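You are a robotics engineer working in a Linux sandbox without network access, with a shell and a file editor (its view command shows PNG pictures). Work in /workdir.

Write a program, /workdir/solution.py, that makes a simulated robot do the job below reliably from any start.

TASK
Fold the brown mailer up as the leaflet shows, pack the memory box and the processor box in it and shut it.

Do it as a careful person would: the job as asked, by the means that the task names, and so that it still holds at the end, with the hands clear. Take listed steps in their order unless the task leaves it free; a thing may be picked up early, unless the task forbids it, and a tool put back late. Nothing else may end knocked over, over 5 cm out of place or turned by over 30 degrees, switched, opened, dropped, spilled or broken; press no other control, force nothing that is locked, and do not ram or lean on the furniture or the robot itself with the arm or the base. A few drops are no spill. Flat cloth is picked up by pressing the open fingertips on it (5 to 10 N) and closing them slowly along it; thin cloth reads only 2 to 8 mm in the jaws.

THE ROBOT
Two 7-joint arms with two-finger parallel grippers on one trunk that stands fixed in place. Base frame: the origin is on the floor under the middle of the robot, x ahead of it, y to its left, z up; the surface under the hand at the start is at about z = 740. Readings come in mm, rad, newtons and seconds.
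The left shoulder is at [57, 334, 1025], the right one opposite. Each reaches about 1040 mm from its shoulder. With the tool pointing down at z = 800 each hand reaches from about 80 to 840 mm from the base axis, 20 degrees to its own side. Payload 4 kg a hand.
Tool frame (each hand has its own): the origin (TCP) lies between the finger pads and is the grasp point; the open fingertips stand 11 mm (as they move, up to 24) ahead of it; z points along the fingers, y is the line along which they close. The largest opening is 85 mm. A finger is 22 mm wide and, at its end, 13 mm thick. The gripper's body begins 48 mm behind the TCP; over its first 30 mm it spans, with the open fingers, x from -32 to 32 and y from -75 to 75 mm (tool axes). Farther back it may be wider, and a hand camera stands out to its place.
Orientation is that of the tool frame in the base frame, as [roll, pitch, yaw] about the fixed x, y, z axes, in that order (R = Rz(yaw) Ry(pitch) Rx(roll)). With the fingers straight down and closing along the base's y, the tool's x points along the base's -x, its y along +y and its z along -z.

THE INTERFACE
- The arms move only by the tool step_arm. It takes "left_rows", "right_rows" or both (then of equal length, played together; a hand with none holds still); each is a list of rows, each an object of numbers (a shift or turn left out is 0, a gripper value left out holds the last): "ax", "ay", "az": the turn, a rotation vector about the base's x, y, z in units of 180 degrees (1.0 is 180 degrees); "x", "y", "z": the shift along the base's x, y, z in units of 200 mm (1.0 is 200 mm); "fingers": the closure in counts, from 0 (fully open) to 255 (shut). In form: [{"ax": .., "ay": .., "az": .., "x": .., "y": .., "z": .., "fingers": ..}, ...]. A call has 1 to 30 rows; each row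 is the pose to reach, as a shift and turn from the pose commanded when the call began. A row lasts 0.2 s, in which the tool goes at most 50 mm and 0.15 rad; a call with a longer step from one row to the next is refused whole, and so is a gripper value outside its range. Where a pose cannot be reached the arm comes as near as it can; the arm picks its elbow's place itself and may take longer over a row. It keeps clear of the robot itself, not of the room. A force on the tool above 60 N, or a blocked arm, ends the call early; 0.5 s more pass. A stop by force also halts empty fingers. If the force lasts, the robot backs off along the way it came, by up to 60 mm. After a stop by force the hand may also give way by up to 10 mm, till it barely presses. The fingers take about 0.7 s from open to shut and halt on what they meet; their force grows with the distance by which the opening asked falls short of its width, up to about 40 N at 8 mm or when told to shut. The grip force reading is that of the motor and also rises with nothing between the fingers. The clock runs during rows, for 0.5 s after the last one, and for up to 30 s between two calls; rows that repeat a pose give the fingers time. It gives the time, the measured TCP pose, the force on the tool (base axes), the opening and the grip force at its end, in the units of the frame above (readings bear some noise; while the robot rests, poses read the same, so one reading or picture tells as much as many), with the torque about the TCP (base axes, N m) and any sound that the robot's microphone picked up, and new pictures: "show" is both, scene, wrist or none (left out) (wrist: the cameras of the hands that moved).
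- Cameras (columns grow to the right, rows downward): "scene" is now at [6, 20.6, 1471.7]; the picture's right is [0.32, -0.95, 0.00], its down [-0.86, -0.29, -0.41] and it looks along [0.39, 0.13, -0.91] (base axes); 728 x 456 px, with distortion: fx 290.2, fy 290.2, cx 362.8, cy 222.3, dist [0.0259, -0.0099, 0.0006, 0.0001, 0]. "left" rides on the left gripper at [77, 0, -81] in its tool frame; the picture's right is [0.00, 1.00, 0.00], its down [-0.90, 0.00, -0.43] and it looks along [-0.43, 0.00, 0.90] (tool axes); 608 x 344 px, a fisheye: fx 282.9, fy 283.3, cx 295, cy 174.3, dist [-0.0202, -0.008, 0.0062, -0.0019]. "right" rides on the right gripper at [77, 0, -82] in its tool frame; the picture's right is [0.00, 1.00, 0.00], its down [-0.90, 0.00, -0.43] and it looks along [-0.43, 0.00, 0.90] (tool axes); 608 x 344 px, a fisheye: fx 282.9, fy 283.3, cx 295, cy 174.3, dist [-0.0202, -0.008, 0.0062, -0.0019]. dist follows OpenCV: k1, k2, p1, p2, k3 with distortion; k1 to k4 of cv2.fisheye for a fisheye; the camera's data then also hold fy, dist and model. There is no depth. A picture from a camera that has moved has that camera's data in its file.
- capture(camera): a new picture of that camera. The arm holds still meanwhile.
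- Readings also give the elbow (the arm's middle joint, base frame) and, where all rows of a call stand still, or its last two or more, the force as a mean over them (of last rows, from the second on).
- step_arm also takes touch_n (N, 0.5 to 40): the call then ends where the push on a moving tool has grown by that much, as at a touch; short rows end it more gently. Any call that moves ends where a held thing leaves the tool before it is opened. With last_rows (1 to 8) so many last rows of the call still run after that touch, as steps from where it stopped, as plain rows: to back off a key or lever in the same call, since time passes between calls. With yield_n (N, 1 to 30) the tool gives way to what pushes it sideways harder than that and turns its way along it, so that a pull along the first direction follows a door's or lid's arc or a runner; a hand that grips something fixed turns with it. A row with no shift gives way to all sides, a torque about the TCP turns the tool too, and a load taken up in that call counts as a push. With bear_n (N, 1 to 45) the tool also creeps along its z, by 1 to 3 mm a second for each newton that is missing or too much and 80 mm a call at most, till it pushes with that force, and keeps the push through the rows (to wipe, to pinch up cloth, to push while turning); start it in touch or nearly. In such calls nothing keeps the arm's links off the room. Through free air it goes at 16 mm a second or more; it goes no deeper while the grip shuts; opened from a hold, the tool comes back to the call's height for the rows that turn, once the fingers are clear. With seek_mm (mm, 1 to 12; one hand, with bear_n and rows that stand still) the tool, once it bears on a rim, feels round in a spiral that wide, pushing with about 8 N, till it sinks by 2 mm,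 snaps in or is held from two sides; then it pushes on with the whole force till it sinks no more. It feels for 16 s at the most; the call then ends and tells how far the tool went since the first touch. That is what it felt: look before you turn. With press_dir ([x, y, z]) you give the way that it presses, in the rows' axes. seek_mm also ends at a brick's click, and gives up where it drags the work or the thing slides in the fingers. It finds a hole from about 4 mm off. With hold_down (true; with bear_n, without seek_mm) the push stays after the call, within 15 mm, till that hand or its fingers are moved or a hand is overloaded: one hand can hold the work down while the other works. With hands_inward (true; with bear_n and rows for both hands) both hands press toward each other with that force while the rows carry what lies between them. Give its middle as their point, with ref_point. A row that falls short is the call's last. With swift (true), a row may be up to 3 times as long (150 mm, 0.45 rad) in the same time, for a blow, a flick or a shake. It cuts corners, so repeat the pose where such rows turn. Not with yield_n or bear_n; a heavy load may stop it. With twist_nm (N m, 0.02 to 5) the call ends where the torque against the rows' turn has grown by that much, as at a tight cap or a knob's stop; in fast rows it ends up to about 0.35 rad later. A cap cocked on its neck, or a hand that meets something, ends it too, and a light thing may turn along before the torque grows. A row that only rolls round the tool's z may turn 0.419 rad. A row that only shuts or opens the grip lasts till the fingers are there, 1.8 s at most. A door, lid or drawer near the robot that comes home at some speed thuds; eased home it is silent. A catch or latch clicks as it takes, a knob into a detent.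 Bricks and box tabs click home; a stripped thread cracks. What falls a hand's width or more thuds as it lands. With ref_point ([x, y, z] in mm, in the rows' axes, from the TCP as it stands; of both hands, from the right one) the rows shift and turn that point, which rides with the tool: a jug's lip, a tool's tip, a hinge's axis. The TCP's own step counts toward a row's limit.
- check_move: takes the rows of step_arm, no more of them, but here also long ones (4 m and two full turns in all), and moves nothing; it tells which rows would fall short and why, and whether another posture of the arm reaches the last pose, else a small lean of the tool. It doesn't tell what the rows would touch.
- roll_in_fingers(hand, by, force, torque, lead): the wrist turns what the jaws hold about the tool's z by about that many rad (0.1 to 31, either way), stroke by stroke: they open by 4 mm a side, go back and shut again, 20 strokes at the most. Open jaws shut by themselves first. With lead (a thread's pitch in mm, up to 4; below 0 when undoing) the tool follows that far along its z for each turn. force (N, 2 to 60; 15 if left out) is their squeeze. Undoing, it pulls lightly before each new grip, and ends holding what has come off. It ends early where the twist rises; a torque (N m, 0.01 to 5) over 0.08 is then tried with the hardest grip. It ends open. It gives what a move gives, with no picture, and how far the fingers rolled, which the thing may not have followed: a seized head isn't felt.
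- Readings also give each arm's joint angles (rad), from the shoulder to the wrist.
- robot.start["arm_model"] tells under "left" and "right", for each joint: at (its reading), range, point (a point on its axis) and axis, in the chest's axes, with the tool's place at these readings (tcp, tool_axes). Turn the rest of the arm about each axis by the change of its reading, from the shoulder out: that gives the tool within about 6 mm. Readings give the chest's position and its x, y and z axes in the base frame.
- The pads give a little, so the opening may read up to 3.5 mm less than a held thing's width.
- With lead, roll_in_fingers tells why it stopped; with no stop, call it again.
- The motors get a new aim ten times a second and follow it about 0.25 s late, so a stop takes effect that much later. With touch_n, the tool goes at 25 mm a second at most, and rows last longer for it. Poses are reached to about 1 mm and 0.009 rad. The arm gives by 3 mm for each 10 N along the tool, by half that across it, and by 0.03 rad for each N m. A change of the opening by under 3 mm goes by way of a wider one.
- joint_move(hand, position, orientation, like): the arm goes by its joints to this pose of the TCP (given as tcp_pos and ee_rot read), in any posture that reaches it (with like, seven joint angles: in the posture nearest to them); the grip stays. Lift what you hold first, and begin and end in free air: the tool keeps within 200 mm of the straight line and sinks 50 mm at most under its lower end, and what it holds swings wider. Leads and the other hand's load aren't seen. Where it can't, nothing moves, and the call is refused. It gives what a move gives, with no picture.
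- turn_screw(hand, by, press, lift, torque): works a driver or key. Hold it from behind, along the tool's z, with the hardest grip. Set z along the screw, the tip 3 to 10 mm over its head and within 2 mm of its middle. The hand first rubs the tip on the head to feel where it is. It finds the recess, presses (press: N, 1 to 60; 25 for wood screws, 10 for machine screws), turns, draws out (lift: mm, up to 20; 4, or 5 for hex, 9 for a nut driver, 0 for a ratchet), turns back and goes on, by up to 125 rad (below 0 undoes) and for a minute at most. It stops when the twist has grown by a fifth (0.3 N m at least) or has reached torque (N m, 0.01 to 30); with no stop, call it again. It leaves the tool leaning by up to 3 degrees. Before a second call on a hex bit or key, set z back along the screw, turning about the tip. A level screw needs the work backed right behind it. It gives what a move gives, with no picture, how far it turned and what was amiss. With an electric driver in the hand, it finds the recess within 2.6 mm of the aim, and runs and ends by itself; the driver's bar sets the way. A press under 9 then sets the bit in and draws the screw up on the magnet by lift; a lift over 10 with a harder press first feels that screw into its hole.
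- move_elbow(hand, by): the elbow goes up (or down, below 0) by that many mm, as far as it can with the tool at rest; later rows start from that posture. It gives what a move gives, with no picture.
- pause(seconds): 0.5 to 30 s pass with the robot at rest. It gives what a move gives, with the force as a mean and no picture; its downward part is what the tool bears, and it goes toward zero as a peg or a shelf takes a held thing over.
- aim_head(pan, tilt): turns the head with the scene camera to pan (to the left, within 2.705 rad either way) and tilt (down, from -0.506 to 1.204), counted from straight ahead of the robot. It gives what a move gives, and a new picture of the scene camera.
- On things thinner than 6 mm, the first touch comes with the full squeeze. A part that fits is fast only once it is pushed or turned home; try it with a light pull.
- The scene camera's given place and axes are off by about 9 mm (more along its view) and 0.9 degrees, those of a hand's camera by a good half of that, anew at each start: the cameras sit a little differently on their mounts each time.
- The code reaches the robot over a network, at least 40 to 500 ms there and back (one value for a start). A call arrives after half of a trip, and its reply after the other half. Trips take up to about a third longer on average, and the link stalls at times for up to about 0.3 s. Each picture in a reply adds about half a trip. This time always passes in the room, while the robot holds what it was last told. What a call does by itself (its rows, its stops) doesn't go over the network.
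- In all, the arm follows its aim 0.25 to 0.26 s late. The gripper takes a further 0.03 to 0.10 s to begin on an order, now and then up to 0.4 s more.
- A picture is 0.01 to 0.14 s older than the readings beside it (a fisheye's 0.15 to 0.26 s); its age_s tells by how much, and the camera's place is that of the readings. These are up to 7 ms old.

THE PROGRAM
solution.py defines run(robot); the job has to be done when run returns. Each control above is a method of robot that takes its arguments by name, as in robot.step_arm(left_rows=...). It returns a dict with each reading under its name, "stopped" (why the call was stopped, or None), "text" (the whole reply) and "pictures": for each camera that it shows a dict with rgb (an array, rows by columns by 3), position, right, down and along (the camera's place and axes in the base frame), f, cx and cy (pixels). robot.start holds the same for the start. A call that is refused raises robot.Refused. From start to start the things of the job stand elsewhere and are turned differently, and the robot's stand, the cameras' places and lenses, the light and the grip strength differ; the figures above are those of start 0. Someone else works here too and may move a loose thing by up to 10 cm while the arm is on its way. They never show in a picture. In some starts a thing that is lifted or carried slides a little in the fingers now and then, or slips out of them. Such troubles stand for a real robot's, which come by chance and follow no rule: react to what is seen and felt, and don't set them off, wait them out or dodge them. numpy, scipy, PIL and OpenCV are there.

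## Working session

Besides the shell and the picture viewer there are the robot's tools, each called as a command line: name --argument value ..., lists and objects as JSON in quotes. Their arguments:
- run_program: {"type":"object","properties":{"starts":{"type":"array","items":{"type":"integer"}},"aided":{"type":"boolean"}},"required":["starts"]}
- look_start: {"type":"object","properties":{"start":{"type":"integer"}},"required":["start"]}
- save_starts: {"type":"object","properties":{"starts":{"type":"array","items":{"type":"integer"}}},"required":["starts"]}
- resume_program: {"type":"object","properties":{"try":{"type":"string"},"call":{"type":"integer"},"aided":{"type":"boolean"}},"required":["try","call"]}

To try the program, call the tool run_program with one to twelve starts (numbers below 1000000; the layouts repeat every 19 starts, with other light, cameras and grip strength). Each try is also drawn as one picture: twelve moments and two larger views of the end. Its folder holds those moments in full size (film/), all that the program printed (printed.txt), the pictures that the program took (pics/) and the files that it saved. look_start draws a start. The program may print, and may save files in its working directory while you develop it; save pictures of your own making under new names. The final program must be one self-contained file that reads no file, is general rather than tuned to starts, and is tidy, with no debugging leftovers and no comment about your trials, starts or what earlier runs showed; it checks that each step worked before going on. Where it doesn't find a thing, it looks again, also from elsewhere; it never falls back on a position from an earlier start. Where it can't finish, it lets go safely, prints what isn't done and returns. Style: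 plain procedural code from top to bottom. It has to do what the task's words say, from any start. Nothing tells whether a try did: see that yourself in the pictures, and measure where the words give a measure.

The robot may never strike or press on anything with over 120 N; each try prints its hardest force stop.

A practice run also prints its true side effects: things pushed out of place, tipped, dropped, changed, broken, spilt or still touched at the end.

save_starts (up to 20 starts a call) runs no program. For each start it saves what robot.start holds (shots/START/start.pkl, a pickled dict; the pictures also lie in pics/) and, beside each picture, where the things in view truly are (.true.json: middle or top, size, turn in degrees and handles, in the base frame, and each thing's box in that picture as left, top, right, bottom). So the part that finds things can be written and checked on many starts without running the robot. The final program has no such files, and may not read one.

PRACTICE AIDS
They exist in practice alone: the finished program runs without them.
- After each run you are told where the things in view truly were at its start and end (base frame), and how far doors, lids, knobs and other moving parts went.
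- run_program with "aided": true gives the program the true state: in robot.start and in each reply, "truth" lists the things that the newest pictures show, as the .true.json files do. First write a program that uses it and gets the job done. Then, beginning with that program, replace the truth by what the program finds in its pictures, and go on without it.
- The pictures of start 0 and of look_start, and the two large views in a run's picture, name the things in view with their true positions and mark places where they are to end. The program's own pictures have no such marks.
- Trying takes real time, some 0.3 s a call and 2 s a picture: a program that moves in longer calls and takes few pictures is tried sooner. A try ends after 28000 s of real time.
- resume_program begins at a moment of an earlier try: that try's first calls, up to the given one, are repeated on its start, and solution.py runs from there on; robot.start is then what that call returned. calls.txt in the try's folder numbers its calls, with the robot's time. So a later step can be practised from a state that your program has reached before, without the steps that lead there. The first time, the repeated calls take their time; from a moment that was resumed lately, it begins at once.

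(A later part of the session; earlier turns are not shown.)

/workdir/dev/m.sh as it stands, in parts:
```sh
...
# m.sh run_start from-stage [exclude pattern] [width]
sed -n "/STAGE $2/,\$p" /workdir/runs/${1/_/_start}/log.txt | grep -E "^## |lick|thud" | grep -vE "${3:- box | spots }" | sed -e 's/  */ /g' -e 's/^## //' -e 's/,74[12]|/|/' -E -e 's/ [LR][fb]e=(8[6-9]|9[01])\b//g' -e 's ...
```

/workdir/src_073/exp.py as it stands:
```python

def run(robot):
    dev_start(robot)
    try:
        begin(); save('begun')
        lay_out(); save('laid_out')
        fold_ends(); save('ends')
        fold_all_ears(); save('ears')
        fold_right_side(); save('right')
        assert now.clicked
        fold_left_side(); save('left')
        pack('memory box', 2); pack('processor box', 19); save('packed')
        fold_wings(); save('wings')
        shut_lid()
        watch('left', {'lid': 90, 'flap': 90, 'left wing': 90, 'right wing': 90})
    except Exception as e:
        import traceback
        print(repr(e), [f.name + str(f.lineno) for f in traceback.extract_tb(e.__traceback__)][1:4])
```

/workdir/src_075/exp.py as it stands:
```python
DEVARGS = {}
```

View /workdir/tmp/a.png

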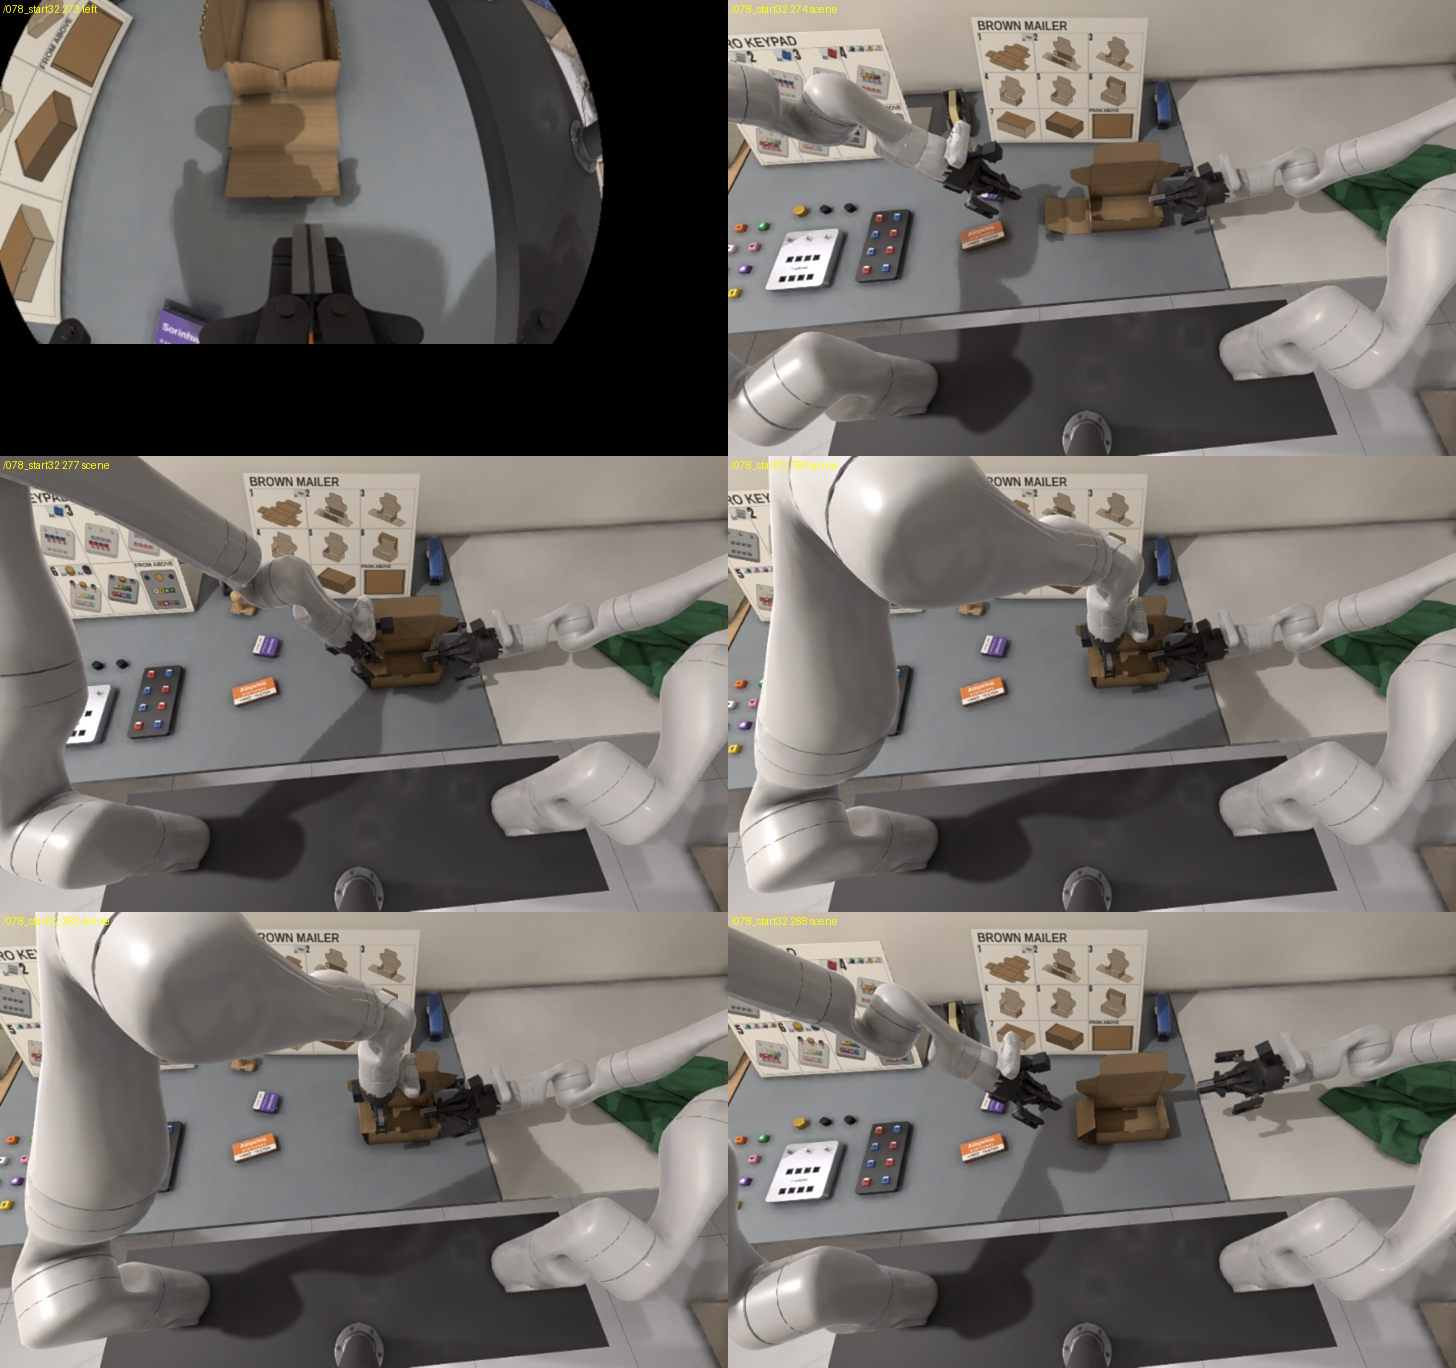

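```bash
cd /workdir; cat src/2_see.py
```

```text
# ---------------------------------------------------------------- the mailer's model

def mirrored(half):
    return half + [(-u, v) for u, v in half[::-1]]


def panels():
    """For each panel: the panel it hangs on, a point of its crease, the way from there into it, its outline."""
    table = {
        'floor': (None, None, None, mirrored([(85.7, -51.1), (85.7, 51.1)])),
        'front': ('floor', -51.1 * V, -V, mirrored([(0, -96.5), (7, -99), (12, -106.7), (83.3, -106.7), (83.3, -51.1)])),
        'back': ('floor', 51.1 * V, V, mirrored([(83.3, 51.1), (83.3, 107.1)])),
        'lid': ('back', 107.1 * V, V, mirrored([(77.5, 107.1), (77.5, 206.7)])),
        'flap': ('lid', 206.7 * V, V, mirrored([(74, 206.7), (74, 238), (69, 250), (56, 258)])),
    }
    for hand, side in SIDE.items():
        ear = [(83.3, 53), (128, 53), (131, 57), (131, 89), (107, 103.7), (83.3, 105.3)]
        for name, parent, crease, outline in (
                ('front ear', 'front', 83.3, [(u, -v) for u, v in ear]),
                ('back ear', 'back', 83.3, ear),
                ('outer', 'floor', 85.7, [(85.7, -51.1), (141.7, -51.1), (141.7, 51.1), (85.7, 51.1)]),
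                ('top', hand + ' outer', 141.7, [(141.7, -49), (146.6, -49), (146.6, 49), (141.7, 49)]),
                ('inner', hand + ' top', 146.6, [(146.6, -48.5), (201.5, -45.5), (201.5, 45.5), (146.6, 48.5)]),
                ('wing', 'lid', 77.5, [(77.5, 108), (95, 114.5), (112, 130), (126, 151), (126, 186), (77.5, 202.5)])):
            table[hand + ' ' + name] = parent, side * crease * U, side * U, [(side * u, v) for u, v in outline]
    return table


def rim_of(outline):
    """Points all round an outline, and the outward direction at each."""
    corners = np.c_[outline, np.zeros(len(outline))]
    sides = np.roll(corners, -1, 0) - corners
    sense = np.sign(np.cross(corners, sides)[:, 2].sum())
    points, outwards = [], []
    for corner, side in zip(corners, sides):
        count = int(length(side) / 5) + 1 if length(side) else 0
        points += [corner + side * (k + 0.5) / count for k in range(count)]
        outwards += [sense * np.cross(side, UP) / length(side) for _ in range(count)]
    return np.array(points), np.array(outwards)


PANELS = panels()
RIMS = {name: rim_of(panel[3]) for name, panel in PANELS.items()}
CREASES = [name for name in PANELS if name != 'floor']
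RIM_ENDS = np.cumsum([len(points) for points, _ in RIMS.values()])[:-1]


def model(place, angles):
    """The rim points of all panels in the base frame, with their outward directions and their panels' normals."""
    frames = {'floor': (yawed(place[2]), to_base(UP, place))}
    for name in CREASES:
        parent, crease, way, _ = PANELS[name]
        frame, origin = frames[parent]
        folded = frame @ turn(np.cross(way, UP) * np.radians(angles[name]))
        frames[name] = folded, origin + (frame - folded) @ crease
    parts = [(points @ frames[name][0].T + frames[name][1], outwards @ frames[name][0].T,
              np.tile(frames[name][0][:, 2], (len(points), 1))) for name, (points, outwards) in RIMS.items()]
    return [np.concatenate(part) for part in zip(*parts)]


# ---------------------------------------------------------------- pictures

def project(picture, points, mounts=None):
    """Pixels of points, allowing for how the camera sits on its mount."""
    mount = (mounts or now.mounts)[picture['camera']]
    frame = np.c_[picture['right'], picture['down'], picture['along']]
    seen = ((points - picture['position']) @ frame - mount[:3]) @ turn(np.radians(mount[3:]))
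    x, y, z, k = seen[..., 0], seen[..., 1], seen[..., 2], picture['dist']
    if picture['model'] == 'fisheye':
        radius = np.hypot(x, y) + 1e-9
        angle = np.minimum(np.arctan2(radius, z), 1.6)
        scale = angle * np.polyval([k[3], k[2], k[1], k[0], 1], angle ** 2) / radius
        x, y = x * scale, y * scale
    else:
        x, y = np.clip([x, y] / np.maximum(z, 1), -1.6, 1.6)
        square = x * x + y * y
        scale = np.polyval([k[4], k[1], k[0], 1], square)
        x, y = (x * scale + 2 * k[2] * x * y + k[3] * (square + 2 * x * x),
                y * scale + 2 * k[3] * x * y + k[2] * (square + 2 * y * y))
    return np.stack([picture['cx'] + picture['f'] * x, picture['cy'] + picture['fy'] * y], -1)


def sample(image, pixels, outside=0.0):
    pixels = pixels.astype(np.float32)
    return cv2.remap(image, pixels[..., 0], pixels[..., 1], cv2.INTER_LINEAR, borderValue=outside)


def grid(corner, far_corner, cell, z):
    """Points of a level grid, with x along its rows and y along its columns."""
    x, y = np.meshgrid(*(np.arange(a, b, cell) for a, b in zip(corner, far_corner)), indexing='ij')
    return np.stack([x, y, np.full(x.shape, z)], -1)


def take(camera):
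    """A new picture with maps of its colours, all measured against the table's own colour.

    warmth is 0 on the table and 1 on the card; sure is 1 on card, -1 on the table and 0 on other things."""
    picture = dict(now.robot.capture(camera=camera)['pictures'][camera], camera=camera)
    red, green, blue = cv2.split(np.log(cv2.GaussianBlur(picture['rgb'].astype(np.float32), (0, 0), 0.7) + 6))
    warmth, violet, light = 2 * (red - blue), (red + blue) / 2 - green, (red + green + blue) / 3
    pixels = project(picture, grid((330, -370), (620, 350), 5, now.table))
    levels = np.array([sample(cv2.blur(image, (5, 5)), pixels).ravel() for image in (warmth, violet, light)])
    levels = levels[:, levels[2] > max(np.percentile(levels[2], 90) - 1, 3)]
    levels = levels[:, np.abs(levels[0] - np.percentile(levels[0], 12)) < 0.1]
    warmth, violet, light = warmth - np.median(levels[0]), violet - np.median(levels[1]), light - np.percentile(levels[2], 70)
    lit = light > -1.2
    glaring = (light > 0.1) & (warmth > 0.42) & (violet > 0)
    picture['orange'] = np.float32(lit & (violet < 0.16) & (glaring | (warmth > 1.42) & (violet > 0.04 - 0.14 * warmth)))
    picture['purple'] = np.float32(lit & (violet > np.where(light > 0, 0.07, 0.15)) & (warmth < 0.2))
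    card = lit & (warmth > 0.6) & (warmth < 1.42) & (violet < 0)
    table = lit & (np.abs(warmth) < 0.2) & (np.abs(violet) < 0.07) & (light < 0.25)
    picture.update(warmth=warmth, light=light, sure=np.float32(card) - table)
    return picture


def outline_mask(picture, points):
    mask = np.zeros(picture['sure'].shape, np.float32)
    for polygon in np.split(project(picture, points), RIM_ENDS):
        cv2.fillPoly(mask, [np.int32(polygon * 8)], 1, shift=3)
    return mask


def best_match(evidence, cells, outlines, yaws, rim):
    """Where outlines cover most evidence and leave least in a rim round them: x, y, yaw and a score up to 1."""
    cell = cells[1, 0, 0] - cells[0, 0, 0]
    half = int((max(length(corner) for outline in outlines for corner in outline) + rim) / cell) + 1
    padded = np.pad(np.float32(evidence), half)
    best = (0, 0, 0, -np.inf)
    for yaw in yaws:
        shape = np.zeros((2 * half + 1,) * 2, np.float32)
        for outline in outlines:
            cv2.fillPoly(shape, [np.int32((outline @ yawed(yaw)[:2, :2].T / cell + half)[:, ::-1] * 8)], 1, shift=3)
        grown = cv2.dilate(shape, cv2.getStructuringElement(cv2.MORPH_ELLIPSE, (2 * int(rim / cell) + 1,) * 2))
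        _, score, _, (j, i) = cv2.minMaxLoc(cv2.matchTemplate(padded, (2 * shape - grown) / grown.sum(), cv2.TM_CCORR))
        if score > best[3]:
            best = (*cells[i, j, :2], yaw, score)
    return best


# ---------------------------------------------------------------- fitting the model

MOUNT_SPREAD = {'scene': [9, 9, 14, 0.9, 0.9, 0.9], 'left': [5, 5, 8, 0.5, 0.5, 0.5], 'right': [5, 5, 8, 0.5, 0.5, 0.5]}


def edges_in(picture, span):
    """Looks up to span pixels across the model's outline for the card's edge.

    Returns the rim points that found it, their side of the card, the pixels found, the directions across,
    and how many rim points the picture contradicts."""
    points, outwards, normals = model(now.place, now.angles)
    pixels = project(picture, points)
    along = project(picture, points + np.cross(outwards, normals)) - pixels
    across = along[:, ::-1] * (1, -1) / (np.linalg.norm(along, axis=1)[:, None] + 1e-9)
    across *= np.sign(((project(picture, points + outwards) - pixels) * across).sum(1))[:, None]
    sides = np.sign(((project(picture, points + normals) - pixels) * across).sum(1))[:, None]
    pixels = project(picture, points + sides * normals)
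    lines = pixels[:, None] + across[:, None] * np.arange(-span - 3, span + 4)[:, None]
    covered = sample(outline_mask(picture, points), lines, 1)
    free = covered[:, span + 5:span + 7].max(1) < 0.3
    warmth, sure = np.clip(sample(picture['warmth'], lines), 0, 1), sample(picture['sure'], lines)
    count = 2 * span + 1
    drop = (sure[:, 1:count + 1] - sure[:, 5:count + 5] + sure[:, :count] - sure[:, 6:]) / 4
    step = (warmth[:, 2:count + 2] - warmth[:, 4:count + 4]) * (drop > 0.6)
    rows, best = np.arange(len(points)), np.argmax(step * (1 - 0.4 * np.linspace(-1, 1, count) ** 2), 1)
    window = warmth[rows[:, None], best[:, None] + np.arange(7)]
    inner, outer = window[:, :2].mean(1), window[:, 5:].mean(1)
    offset = best - span - 1.5 + (window[:, 2:5].sum(1) - 3 * outer) / np.maximum(inner - outer, 0.3)
    found = free & (step[rows, best] > 0.25)
    against = free & ((sure[:, span + 6] > 0.7) | ((sure[:, span] < -0.7) & (covered[:, span - 1] > 0.9)))
    return np.flatnonzero(found), sides[found], (pixels + across * offset[:, None])[found], across[found], against.sum()


def fit(pictures, creases=(), cameras=(), spans=(8, 5, 3, 3)):
    """Fits the mailer's place, and the angles and camera mounts named, to the card's edges in pictures.

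    Returns the share of the outline that agrees with them."""
    start = np.r_[now.place, [now.angles[name] for name in creases], np.ravel([now.mounts[name] for name in cameras])]
    spread = np.r_[20, 20, 10, np.full(len(creases), 4), np.ravel([MOUNT_SPREAD[name] for name in cameras])]
    values = np.zeros(len(start))

    def unpack(change):
        place, angles, mounts = np.split(start + change * spread, [3, 3 + len(creases)])
        return (place, {**now.angles, **dict(zip(creases, angles))},
                {**now.mounts, **dict(zip(cameras, mounts.reshape(-1, 6)))})

    def misfit(change):
        place, angles, mounts = unpack(change)
        points, _, normals = model(place, angles)
        return np.concatenate([((project(picture, points[rim] + sides * normals[rim], mounts) - pixels) * across).sum(1)
                               for picture, (rim, sides, pixels, across, _) in zip(pictures, edges)])

    for span in spans:
        edges = [edges_in(picture, span) for picture in pictures]
        errors = misfit(values)
        slopes = np.array([(misfit(values + step) - errors) / 0.01 for step in 0.01 * np.eye(len(values))]).T
        change = np.zeros(len(values))
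        for width in (span, span / 2, span / 4, span / 4):
            weighted = slopes.T * 0.3 / (1 + ((errors + slopes @ change) / width) ** 2)
            change = -np.linalg.solve(weighted @ slopes + np.eye(len(values)), weighted @ errors + values)
        values += change
        now.place, now.angles, now.mounts = unpack(values)
    agreeing = (np.abs(misfit(values)) < 1.5).sum()
    return agreeing / (agreeing + sum(edge[4] for edge in edges) + 10)


def cover(pictures, place, angles):
    """How many pixels of card the model covers, less those of the table."""
    points = model(place, angles)[0]
    return sum((outline_mask(picture, points) * picture['sure']).sum() for picture in pictures)


def find_blank():
    """Finds the flat blank anywhere on the table. Returns the picture."""
    cells = grid((120, -560), (840, 440), 5, now.table + 2)
    outlines = [vec(*panel[3]) for panel in PANELS.values()]
    for pan, tilt in (None, None), (0.1, 0.95), (-0.35, 0.95), HEAD:
        if pan is not None:
            now.robot.aim_head(pan=pan, tilt=tilt)
        picture = take('scene')
        *place, score = best_match(sample(picture['sure'], project(picture, cells)), cells, outlines, range(-180, 180, 3), 25)
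        now.place = vec(*place)
        if score > 0.35 and fit([picture]) > 0.7:
            mark('blank', '%.2f' % score)  #dev
            return picture
    raise Trouble('the flat mailer was not found')


def look(hand, expected=None):
    """Measures the mailer's place and angles anew, given the angles that the last step should have left."""
    expected = expected or {}
    for _ in range(3):
        pictures = [take(hand), take('scene')]
        now.angles.update(expected)
        for name in 2 * list(expected):
            now.angles[name] = max(expected[name] + np.arange(-150, 70, 5.0), key=lambda angle: -1e9 if angle < -30 else
                                   cover(pictures, now.place, {**now.angles, name: angle}) - 6 * abs(angle - expected[name]))
        agreement = fit(pictures, [name for name in CREASES if abs(now.angles[name]) > 3 or name in expected])
        seen(hand, agreement, expected)  #dev
        if agreement > 0.6:
            return
        now.angles.update(expected)
        for reach, turned in (110, 30), (36, 15), (12, 6):
            now.place = max((now.place + (x * reach, y * reach, yaw * turned)
                             for x in np.linspace(-1, 1, 7) for y in np.linspace(-1, 1, 7) for yaw in np.linspace(-1, 1, 5)),
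                            key=lambda place: cover(pictures, place, now.angles))
    raise Trouble('the mailer does not look as it should')


def calibrate():
    """Finds how the cameras sit on their mounts, from pictures of the flat blank taken from several sides."""
    middle = np.r_[np.clip(to_base(PIVOT)[:2], (370, -190), (500, -40)), -90]
    for _ in range(3):
        pictures = [find_blank()]
        for hand, side in SIDE.items():
            for point, tool in (((side * 110, 0, 200), outward(hand, 30)), ((side * 60, -20, 170), leaning(side * 12, -10, -V)),
                                ((side * 150, -56, 130), outward(hand, 42))):
                come_down(hand, at(point, tool, TIP, SHUT, middle), 100)
                pictures.append(take(hand))
            move(hand, [at((side * 330, -56, 170), outward(hand, 30), TIP, SHUT, middle)], 45, 0)
        pictures.append(take('scene'))
        agreement = fit(pictures, cameras=list(MOUNT_SPREAD), spans=(24, 16, 10, 6, 4, 3, 3))
        seen('calibrated', agreement, {}, now.mounts)  #dev
        if agreement > 0.85:
            return
        now.mounts = {camera: np.zeros(6) for camera in MOUNT_SPREAD}
    raise Trouble('the cameras do not agree on where the mailer lies')
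```

```bash
cd /workdir; cat src/1_motion.py; cat src/6_run.py
```

```text
"""Folds the brown mailer, packs the memory box and the processor box into it and shuts it.

Places on the mailer are given as (u, v, w) in mm: u along its length, v from the middle of the
floor toward the lid, w up from the table. The blank is first turned so that u points to the
robot's right and v away from the robot. Angles are in degrees.
"""
import re
from contextlib import suppress
from types import SimpleNamespace

import cv2
import numpy as np
from scipy.spatial import KDTree
from scipy.spatial.transform import Rotation

HANDS = ('left', 'right')
SIDE = {'left': -1, 'right': 1}
OTHER = {'left': 'right', 'right': 'left'}
U, V, UP = np.eye(3)

# Points of the shut fingertip in the tool frame: its middle, its edge on the camera's side, its other edge.
TIP = np.array([0, 0, 23.9])
NOSE = np.array([11, 0, 23.9])
HEEL = np.array([-11, 0, 23.9])
SHUT = 255

HEAD = -0.1, 1.08      # pan and tilt for a view of the whole table
PIVOT = 41 * V         # the middle of the flat blank
SWEEP = 228            # how far the blank reaches from there

now = SimpleNamespace()


class Trouble(Exception):
    """A step did not work."""


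def expect(condition, otherwise):
    if not condition:
        raise Trouble(otherwise)


# ---------------------------------------------------------------- geometry

def vec(*values):
    return np.array(values, float)


def sin(angle):
    return np.sin(np.radians(angle))


def cos(angle):
    return np.cos(np.radians(angle))


def length(v):
    return float(np.linalg.norm(v))


def wrap(angle, period=360):
    return (angle + period / 2) % period - period / 2


def turn(rotvec):
    return Rotation.from_rotvec(rotvec).as_matrix()


def turn_between(a, b):
    return Rotation.from_matrix(b @ a.T).as_rotvec()


def yawed(angle):
    return turn(UP * np.radians(angle))


def axes(along, camera):
    """Tool axes with the fingers along one direction and the camera toward another."""
    z = along / length(along)
    x = camera - z * (camera @ z)
    x = x / length(x)
    return np.c_[x, np.cross(z, x), z]


def leaning(lean_u, lean_v, camera):
    """Tool axes with the wrist leaning over from the upright toward u and v."""
    lean = np.hypot(lean_u, lean_v)
    return axes(-vec(lean_u, lean_v, 0) * sin(lean) / max(lean, 1e-9) - UP * cos(lean), camera)


def outward(hand, lean, lean_v=0):
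    """Tool axes leaning to the hand's own side, with the camera toward the other side."""
    return leaning(SIDE[hand] * lean, lean_v, -SIDE[hand] * U)


def closure(gap):
    return float(np.interp(gap, [0, 20, 46.7, 55.2, 65.1, 75.1, 85.3], [245, 195, 111, 90, 60, 30, 0]))


def tip_reach(gap):
    return float(np.interp(gap, [0, 20, 36, 57, 70, 85], [23.9, 23.2, 21.5, 18.2, 15.3, 10.8]))


def to_base(points, place=None):
    x, y, yaw = now.place if place is None else place
    return np.asarray(points, float) @ yawed(yaw).T + vec(x, y, now.table)


def to_mailer(points, place=None):
    x, y, yaw = now.place if place is None else place
    return (np.asarray(points, float) - vec(x, y, now.table)) @ yawed(yaw)


def at(point, tool, corner=TIP, fingers=None, place=None):
    """The waypoint that puts a point of the tool on a place, with both place and axes in the mailer's frame."""
    tool = yawed((now.place if place is None else place)[2]) @ tool
    return to_base(point, place) - tool @ corner, tool, fingers


def wrist(hand, waypoint):
    """From the shoulder to the wrist."""
    return waypoint[0] - 310 * waypoint[1][:, 2] - vec(57, -334 * SIDE[hand], 1025)


# ---------------------------------------------------------------- moving

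def pose(hand):
    return vec(*now.reply[hand + '_tcp_pos']), Rotation.from_euler('xyz', now.reply[hand + '_ee_rot']).as_matrix()


def force(hand):
    """The force on the tool in the mailer's axes."""
    return vec(*now.reply[hand + '_contact_force']) @ yawed(now.place[2])


def gap(hand):
    return now.reply[hand + '_finger_gap']


def fingertip(hand, corner=TIP):
    position, tool = pose(hand)
    return to_mailer(position + tool @ corner)


def tilt_and_heading(hand, tool):
    """Splits tool axes into a tilt and a heading that keeps the wrist away from its stop."""
    axis = np.cross(-UP, tool[:, 2])
    tilt = axis / max(length(axis), 1e-9) * np.arctan2(length(axis), -tool[2, 2])
    x = turn(tilt).T @ tool[:, 0]
    middle = 55 * SIDE[hand]
    return tilt, wrap(np.degrees(np.arctan2(x[1], x[0])) - middle) + middle


def between(hand, start, end, step):
    """Poses from one waypoint to the next, at most step mm and one row's turn apart."""
    shift, whole = end[0] - start[0], turn_between(start[1], end[1])
    (tilt0, heading0), (tilt1, heading1) = tilt_and_heading(hand, start[1]), tilt_and_heading(hand, end[1])
    count = int(max(length(shift) / step, length(whole) / 0.14)) + 1
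    while True:
        parts = np.linspace(0, 1, count + 1)
        if length(whole) > 0.3:
            tools = [turn(tilt0 + (tilt1 - tilt0) * t) @ yawed(heading0 + (heading1 - heading0) * t) @ axes(-UP, U)
                     for t in parts]
        else:
            tools = [turn(whole * t) @ start[1] for t in parts]
        if max(length(turn_between(a, b)) for a, b in zip(tools, tools[1:])) < 0.145:
            return [(start[0] + shift * t, tool, end[2]) for t, tool in zip(parts[1:], tools[1:])]
        count += 1


def route(hand, waypoints, step=45):
    path = [now.aim[hand]]
    for waypoint in waypoints:
        path += between(hand, path[-1], waypoint, step)
    return path[1:]


def as_row(start, waypoint):
    values = np.r_[(waypoint[0] - start[0]) / 200, turn_between(start[1], waypoint[1]) / np.pi]
    row = dict(zip(('x', 'y', 'z', 'ax', 'ay', 'az'), map(float, values)))
    if waypoint[2] is not None:
        row['fingers'] = float(waypoint[2])
    return row


def trust_readings(hand):
    now.aim[hand] = pose(hand) + (None,)


def play(paths, **options):
    """Runs one list of poses per hand, a pose to a row. Returns why it was stopped, or None."""
    total = max(len(path) for path in paths.values())
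    paths = {hand: path + path[-1:] * (total - len(path)) for hand, path in paths.items()}
    done = 0
    while done < total:
        count = min(30, total - done)
        for hand, path in paths.items():
            count = next((k for k in range(count) if length(turn_between(now.aim[hand][1], path[done + k][1])) > 2.8), count)
        rows = {hand + '_rows': [as_row(now.aim[hand], waypoint) for waypoint in path[done:done + count]]
                for hand, path in paths.items()}
        now.reply = now.robot.step_arm(**rows, **options)
        done += count
        now.clicked = now.clicked or 'click' in now.reply['text']
        fell_short = 'out of reach' in now.reply['text'] or 'kept clear' in now.reply['text']
        for hand in HANDS:
            if now.reply['stopped'] or (hand in paths and (fell_short or 'bear_n' in options)):
                trust_readings(hand)
            elif hand in paths:
                now.aim[hand] = paths[hand][done - 1][:2] + (None,)
        if fell_short:
            raise Trouble('an arm could not reach its place')
        if now.reply['stopped'] and 'left the tool' in now.reply['stopped']:
            done += int(re.search(r'in row (\d+)', now.reply['text'])[1]) - 1 - count
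            return play({hand: route(hand, path[done:], 25) for hand, path in paths.items()}, **options)
        if now.reply['stopped']:
            return now.reply['stopped']
    for hand, path in paths.items():
        if total > 1 and length(path[-1][0] - path[-2][0]) < 2 and length(force(hand)) < 1.8 and not options:
            (aim, aim_tool, _), (position, tool) = now.aim[hand], pose(hand)
            now.aim[hand] = aim + 0.7 * (position - aim), turn(0.5 * turn_between(aim_tool, tool)) @ aim_tool, None
    return None


def move(hand, waypoints, step=10, rest=2, **options):
    path = route(hand, waypoints, step)
    stopped = play({hand: path + path[-1:] * rest}, **options)
    if stopped and 'touch_n' not in options:
        raise Trouble('the %s hand was stopped: %s' % (hand, stopped))
    return stopped


def shifted(hand, shift, fingers=None):
    """The present aim, shifted along the mailer's axes."""
    position, tool, _ = now.aim[hand]
    return position + yawed(now.place[2]) @ shift, tool, fingers


def raised(waypoint, by):
    return waypoint[0] + UP * by, waypoint[1], waypoint[2]


def grip(hand, fingers, rows=1):
    return play({hand: [shifted(hand, vec(0, 0, 0), fingers)] * rows})


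def wait(seconds):
    now.reply = now.robot.pause(seconds=seconds)


def over(hand, waypoint, height):
    """The way up to a height, across, and gently down to a waypoint."""
    level = max(now.table + height + TIP[2], waypoint[0][2] + 12)
    start = now.aim[hand]
    for passed in between(hand, start, waypoint, 20):
        arm = wrist(hand, passed)
        if length(arm[:2]) < 275:
            level = max(level, passed[0][2] - arm[2] + np.sqrt(275 ** 2 - length(arm[:2]) ** 2))
    stops = [raised(start, level - start[0][2])] if start[0][2] < level - 5 else []
    stops += [raised(waypoint, level - waypoint[0][2]), raised(waypoint, 12)]
    return route(hand, stops) + [raised(waypoint, by) for by in (5, 1.5, 0)]


def come_down(hand, waypoint, height=90):
    let_up(hand)
    expect(not play({hand: over(hand, waypoint, height)}), 'the %s hand met something on its way' % hand)


def hold(hand, point, lean, newtons, height=90):
    """Presses the fingertip's lower edge on a place and leaves it pressing."""
    come_down(hand, at(vec(*point) + 4 * UP, outward(hand, lean), HEEL, SHUT), height)
    now.holding.add(hand)
    play({hand: [now.aim[hand]] * 7}, bear_n=newtons, hold_down=True, press_dir=[0, 0, -1])
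    expect(force(hand)[2] > 0.6 * newtons, 'the %s hand could not hold the mailer down' % hand)


def let_up(hand, by=55):
    """Ends a hold, if the hand has one."""
    if hand in now.holding:
        now.holding.remove(hand)
        play({hand: [raised(now.aim[hand], by * part) for part in (0.3, 0.6, 0.85, 0.96, 1, 1)]})
        trust_readings(hand)


def let_go():
    """Sets down or releases what the hands hold, and lifts them clear."""
    for hand in sorted(HANDS, key=lambda name: name in now.holding):
        let_up(hand)
        trust_readings(hand)
        if gap(hand) > 1 and now.reply[hand + '_grip_force'] > 8:
            if gap(hand) > 35 and pose(hand)[1][2, 2] < -0.95:
                move(hand, [shifted(hand, -UP * (fingertip(hand)[2] - 2))], 5, 0, touch_n=4)
            grip(hand, closure(max(gap(hand) + 14, 36)))
        back = -85 * pose(hand)[1][:, 2] @ yawed(now.place[2])
        play({hand: route(hand, [shifted(hand, back), shifted(hand, back + UP * max(150 - fingertip(hand)[2] - back[2], 0))], 20)})


def stand_by(hand):
    """Takes a hand that is in free air out to its side, into a posture that is good for the work."""
    position, tool = vec(340, -430 * SIDE[hand], 1000), axes(-UP, V * SIDE[hand])
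    now.reply = now.robot.joint_move(hand=hand, position=position.tolist(),
                                     orientation=Rotation.from_matrix(tool).as_euler('xyz').tolist(),
                                     like=[-1.0, 0.06, -0.7, 1.97, 0.05, 1.12, 1.85])
    now.aim[hand] = position, tool, None
    trust_readings(hand)


# ---------------------------------------------------------------- the job

def persist(step, *arguments):
    """Runs a step. When it does not work, frees both hands, looks again and starts it anew."""
    for _ in range(4):
        try:
            return step(*arguments)
        except (Trouble, now.robot.Refused):
            mark('TROUBLE', sys.exc_info()[1])  #dev
            let_go()
            if step in (get_ready, lay_out):
                for hand in HANDS:
                    stand_by(hand)
            else:
                watch('left')
    return step(*arguments)


def get_ready():
    for hand in HANDS:
        stand_by(hand)
    now.robot.aim_head(pan=HEAD[0], tilt=HEAD[1])
    find_blank()
    feel_table()
    stand_by('right')
    calibrate()


def run(robot):
    now.robot, now.reply, now.aim = robot, robot.start, {}
    now.holding, now.ears_in, now.clicked = set(), set(), False
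    now.table, now.place, now.angles = 740.0, vec(0, 0, 0), dict.fromkeys(CREASES, 0.0)
    now.mounts = {camera: np.zeros(6) for camera in MOUNT_SPREAD}
    for hand in HANDS:
        trust_readings(hand)
    jobs = [
        ('laying the blank out', [(get_ready,), (lay_out,)]),
        ('the front and back walls', [(raise_front_wall,), (raise_flap,), (fold_back_wall,), (make_room,), (fold_front_wall,)]),
        ('the ears', [(fold_ears, 'left'), (fold_ears, 'right')]),
        ('the side walls', [(fold_side_wall, 'right'), (fold_side_wall, 'left')]),
        ('packing the memory box', [(pack, 'memory box', 2)]),
        ('packing the processor box', [(pack, 'processor box', 2 + BOX_HEIGHT)]),
        ('the wings and the flap', [(fold_right_wing_and_flap,), (fold_left_wing,)]),
        ('shutting the lid', [(shut_lid,)]),
    ]
    jobs = dev_jobs(robot, jobs)  #dev
    try:
        while jobs:
            for step in jobs[0][1]:
                persist(*step)
            save(str(8 - len(jobs)))  #dev
            jobs.pop(0)
        print('The mailer is folded, packed and shut.')
    except (Trouble, robot.Refused) as trouble:
        print('Stopped: %s. Not done: %s.' % (trouble, ', '.join(name for name, _ in jobs)))
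        with suppress(Trouble, robot.Refused):
            let_go()
```

```bash
cd /workdir; for r in 19 20 21 25 27 28 30 34 36; do echo == $r; sed -n "/STAGE 3/,/STAGE 5/p" runs/078_start$r/log.txt | grep -E "^## .*(drawn|inside|TROUBLE|put|nudge)|left the tool|thud" | sed -E -e 's/ [LR][fb]e=(8[6-9]|9[01])\b//g' -e 's/ [LR](ow=(89|90|91)|wt=9[4-7]|iw=8[34])\b//g' | cut -c1-200; done; cat src/exp.py | head -60
```

```text
== 19
## [273] inside memory box 0  true(308,270,748|84,0) R[ 0.7  0.5 34.3] 
## [291] inside memory box 1276 [-54.  38.] true(417,-123,750|88,0) R[-0.7  0.4 34.4] 
## [295] drawn [-2.9 -3.8 18.8] L[-1.   0.4  4.2] R[ 0.2  0.8 33.5]  (421,-131,741|-90,0) F=89 B=85
## [300] inside memory box 1336 [-52.7  40. ] true(417,-126,750|88,0) R[-0.9  0.3 33.5] 
## [304] inside processor box 0  true(418,173,748|90,0) R[ 0.2  0.2 34.8] 
## [324] inside processor box 2412 [-39.9  18. ] true(419,-120,767|89,0) R[-0.2  0.7 34.8] 
== 20
## [302] inside memory box 0  true(288,150,748|169,0) R[ 1.9  1.8 35.6] 
## [322] inside memory box 1176 [-54.3  38.3] true(412,-123,750|87,0) R[ 1.   1.4 35.8] 
## [326] drawn [-2.5 -3.5 18.8] R[ 1.7  0.4 36. ]  (417,-130,741|-91,0) F=90 B=85
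## [331] inside memory box 1204 [-54.  40.] true(412,-124,750|87,0) R[ 1.7  0.4 35.9] 
## [335] inside processor box 0  true(546,141,748|1,0) R[ 1.3  1.9 36. ] 
## [358] inside processor box 2116 [-18.  20.] true(411,-121,767|178,0) R[ 1.   0.4 37. ] 
== 21
## [284] inside memory box 0  true(690,233,748|82,0) R[ 0.6  1.2 34.3] 
## [308] inside memory box 1272 [-54.  40.] true(474,-123,750|85,0) R[-0.2  0.4 34. ] 
## [312] drawn [-1.2 -3.8 18.7] L[-0.5  0.6  2.4] R[-0.7  1.1 34.9]  (479,-130,741|-95,0) F=88 B=85
## [317] inside memory box 1232 [-51.7  42. ] true(474,-125,750|85,0) R[-1.6  0.7 33.6] 
## [321] inside processor box 0  true(698,120,748|36,0) R[-0.2  1.9 34.9] 
## [345] inside processor box 2200 [-20.  20.] true(475,-120,767|174,0) R[-0.4 -0.8 34.2] 
== 25
## [288] inside memory box 0  true(296,172,748|73,0) R[ 0.6  0.9 33.2] 
## [306] inside memory box 1304 [-58.  36.] true(406,-116,750|88,0) R[ 0.2  1.1 32.8] 
## [310] drawn [-1.7 -3.9 19. ] L[-1.2  0.1  3.5] R[ 1.8  1.4 34.8]  (408,-126,741|-95,0) F=85 B=85
## [315] inside memory box 1264 [-58.  36.] true(406,-116,750|88,0) R[-0.5  1.8 33.8] 
## [319] inside processor box 0  true(544,129,748|69,0) R[-0.2  0.4 34.1] 
## [339] inside processor box 2204 [-38.   0.] true(406,-116,767|175,0) R[-0.7 -0.2 33.6] 
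== 27
## [297] inside memory box 0  true(400,179,748|104,0) R[ 2.6  1.3 35.9] 
## [316] inside memory box 1248 [-58.  36.] true(410,-116,750|83,0) R[ 2.   0.9 35.7] 
## [320] drawn [-1.9 -4.3 19.1] L[-0.4  0.5  2.7] R[ 1.1  0.9 34.2]  (413,-129,741|-96,0) F=88 B=85
## [325] inside memory box 1276 [-56.  38.] true(409,-119,750|83,0) R[ 1.2  0.4 35.6] 
## [329] inside processor box 0  true(529,171,748|8,0) R[ 1.6  0.5 36.2] 
## [352] inside processor box 2228 [-20.  20.] true(412,-117,767|173,0) R[ 1.2  0.3 35.3] 
== 28
## [311] inside memory box 0  true(544,244,748|2,0) R[ 2.4  1.7 35.6] 
## [330] inside memory box 1252 [-54.  40.] true(409,-121,750|85,0) R[ 0.7  1.1 33.7] 
## [334] drawn [-1.7 -4.3 18.8] R[ 0.9  0.7 34.9]  (414,-128,741|-95,0) F=86 B=85
## [339] inside memory box 1180 [-52.2  40.2] true(409,-122,750|85,0) R[ 1.7  0.4 35.7] 
## [343] inside processor box 0  true(553,132,748|104,0) R[ 2.   1.1 35.2] 
## [366] inside processor box 2168 [-36.  20.] true(409,-118,767|84,0) R[ 1.2 -0.3 35.4] 
== 30
## [306] inside memory box 0  true(317,172,748|171,0) R[ 0.9  1.4 35.5] 
## [324] inside memory box 1232 [-58.  34.] true(410,-120,750|88,0) R[ 0.7  0.4 35.1] 
## [328] drawn [-3.  -4.3 18.9] L[-2.5 -0.4  3.3] R[ 0.8  0.1 34.7]  (414,-131,741|-92,0) F=85 B=85
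## [333] inside memory box 1188 [-54.2  38. ] true(410,-123,750|88,0) R[-0.7  0.5 35.1] 
## [337] inside processor box 0  true(531,143,748|68,0) R[-1.2 -0.1 34.3] 
## [359] inside processor box 2116 [-38.  18.] true(411,-119,767|87,0) R[-1.5  1.8 35.5] 
== 34
## [273] inside memory box 0  true(639,220,748|36,0) R[ 0.2  1.7 33.6] 
## [293] inside memory box 1292 [-56.  36.] true(443,-113,750|89,0) R[ 0.1  0.5 34.2] 
## [297] drawn [-2.  -4.3 18.8] L[-1.8  0.5  3.7] R[ 0.7  1.1 34.1]  (447,-122,741|-92,0) F=88 B=85
## [302] inside memory box 1284 [-50.  42.] true(444,-118,750|89,0) R[-0.1  1.  34.5] 
## [306] inside processor box 0  true(427,230,748|172,0) R[-0.6  1.5 34.1] 
## [327] inside processor box 2304 [-38.   2.] true(444,-113,767|177,0) R[-0.6  1.5 33.8] 
== 36
## [311] inside memory box 0  true(592,237,748|110,0) R[ 0.  -0.9 36.3] 
## [333] inside memory box 1228 [-54.  40.] true(422,-127,750|87,0) R[-1.3  1.9 35.4] 
## [337] drawn [-2.4 -3.5 18.8] R[-0.9  1.7 35.6]  (427,-134,741|-93,0) F=86 B=85
## [342] inside memory box 1216 [-54.  40.] true(422,-127,750|87,0) R[ 0.5  0.9 35.1] 
## [346] inside processor box 0  true(604,125,748|128,0) R[ 0.7  1.3 35.4] 
## [369] inside processor box 2200 [-38.  18.] true(423,-122,767|87,0) R[-1.3  0.6 35. ] 
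DEVARGS = dict(nudge=1)
```

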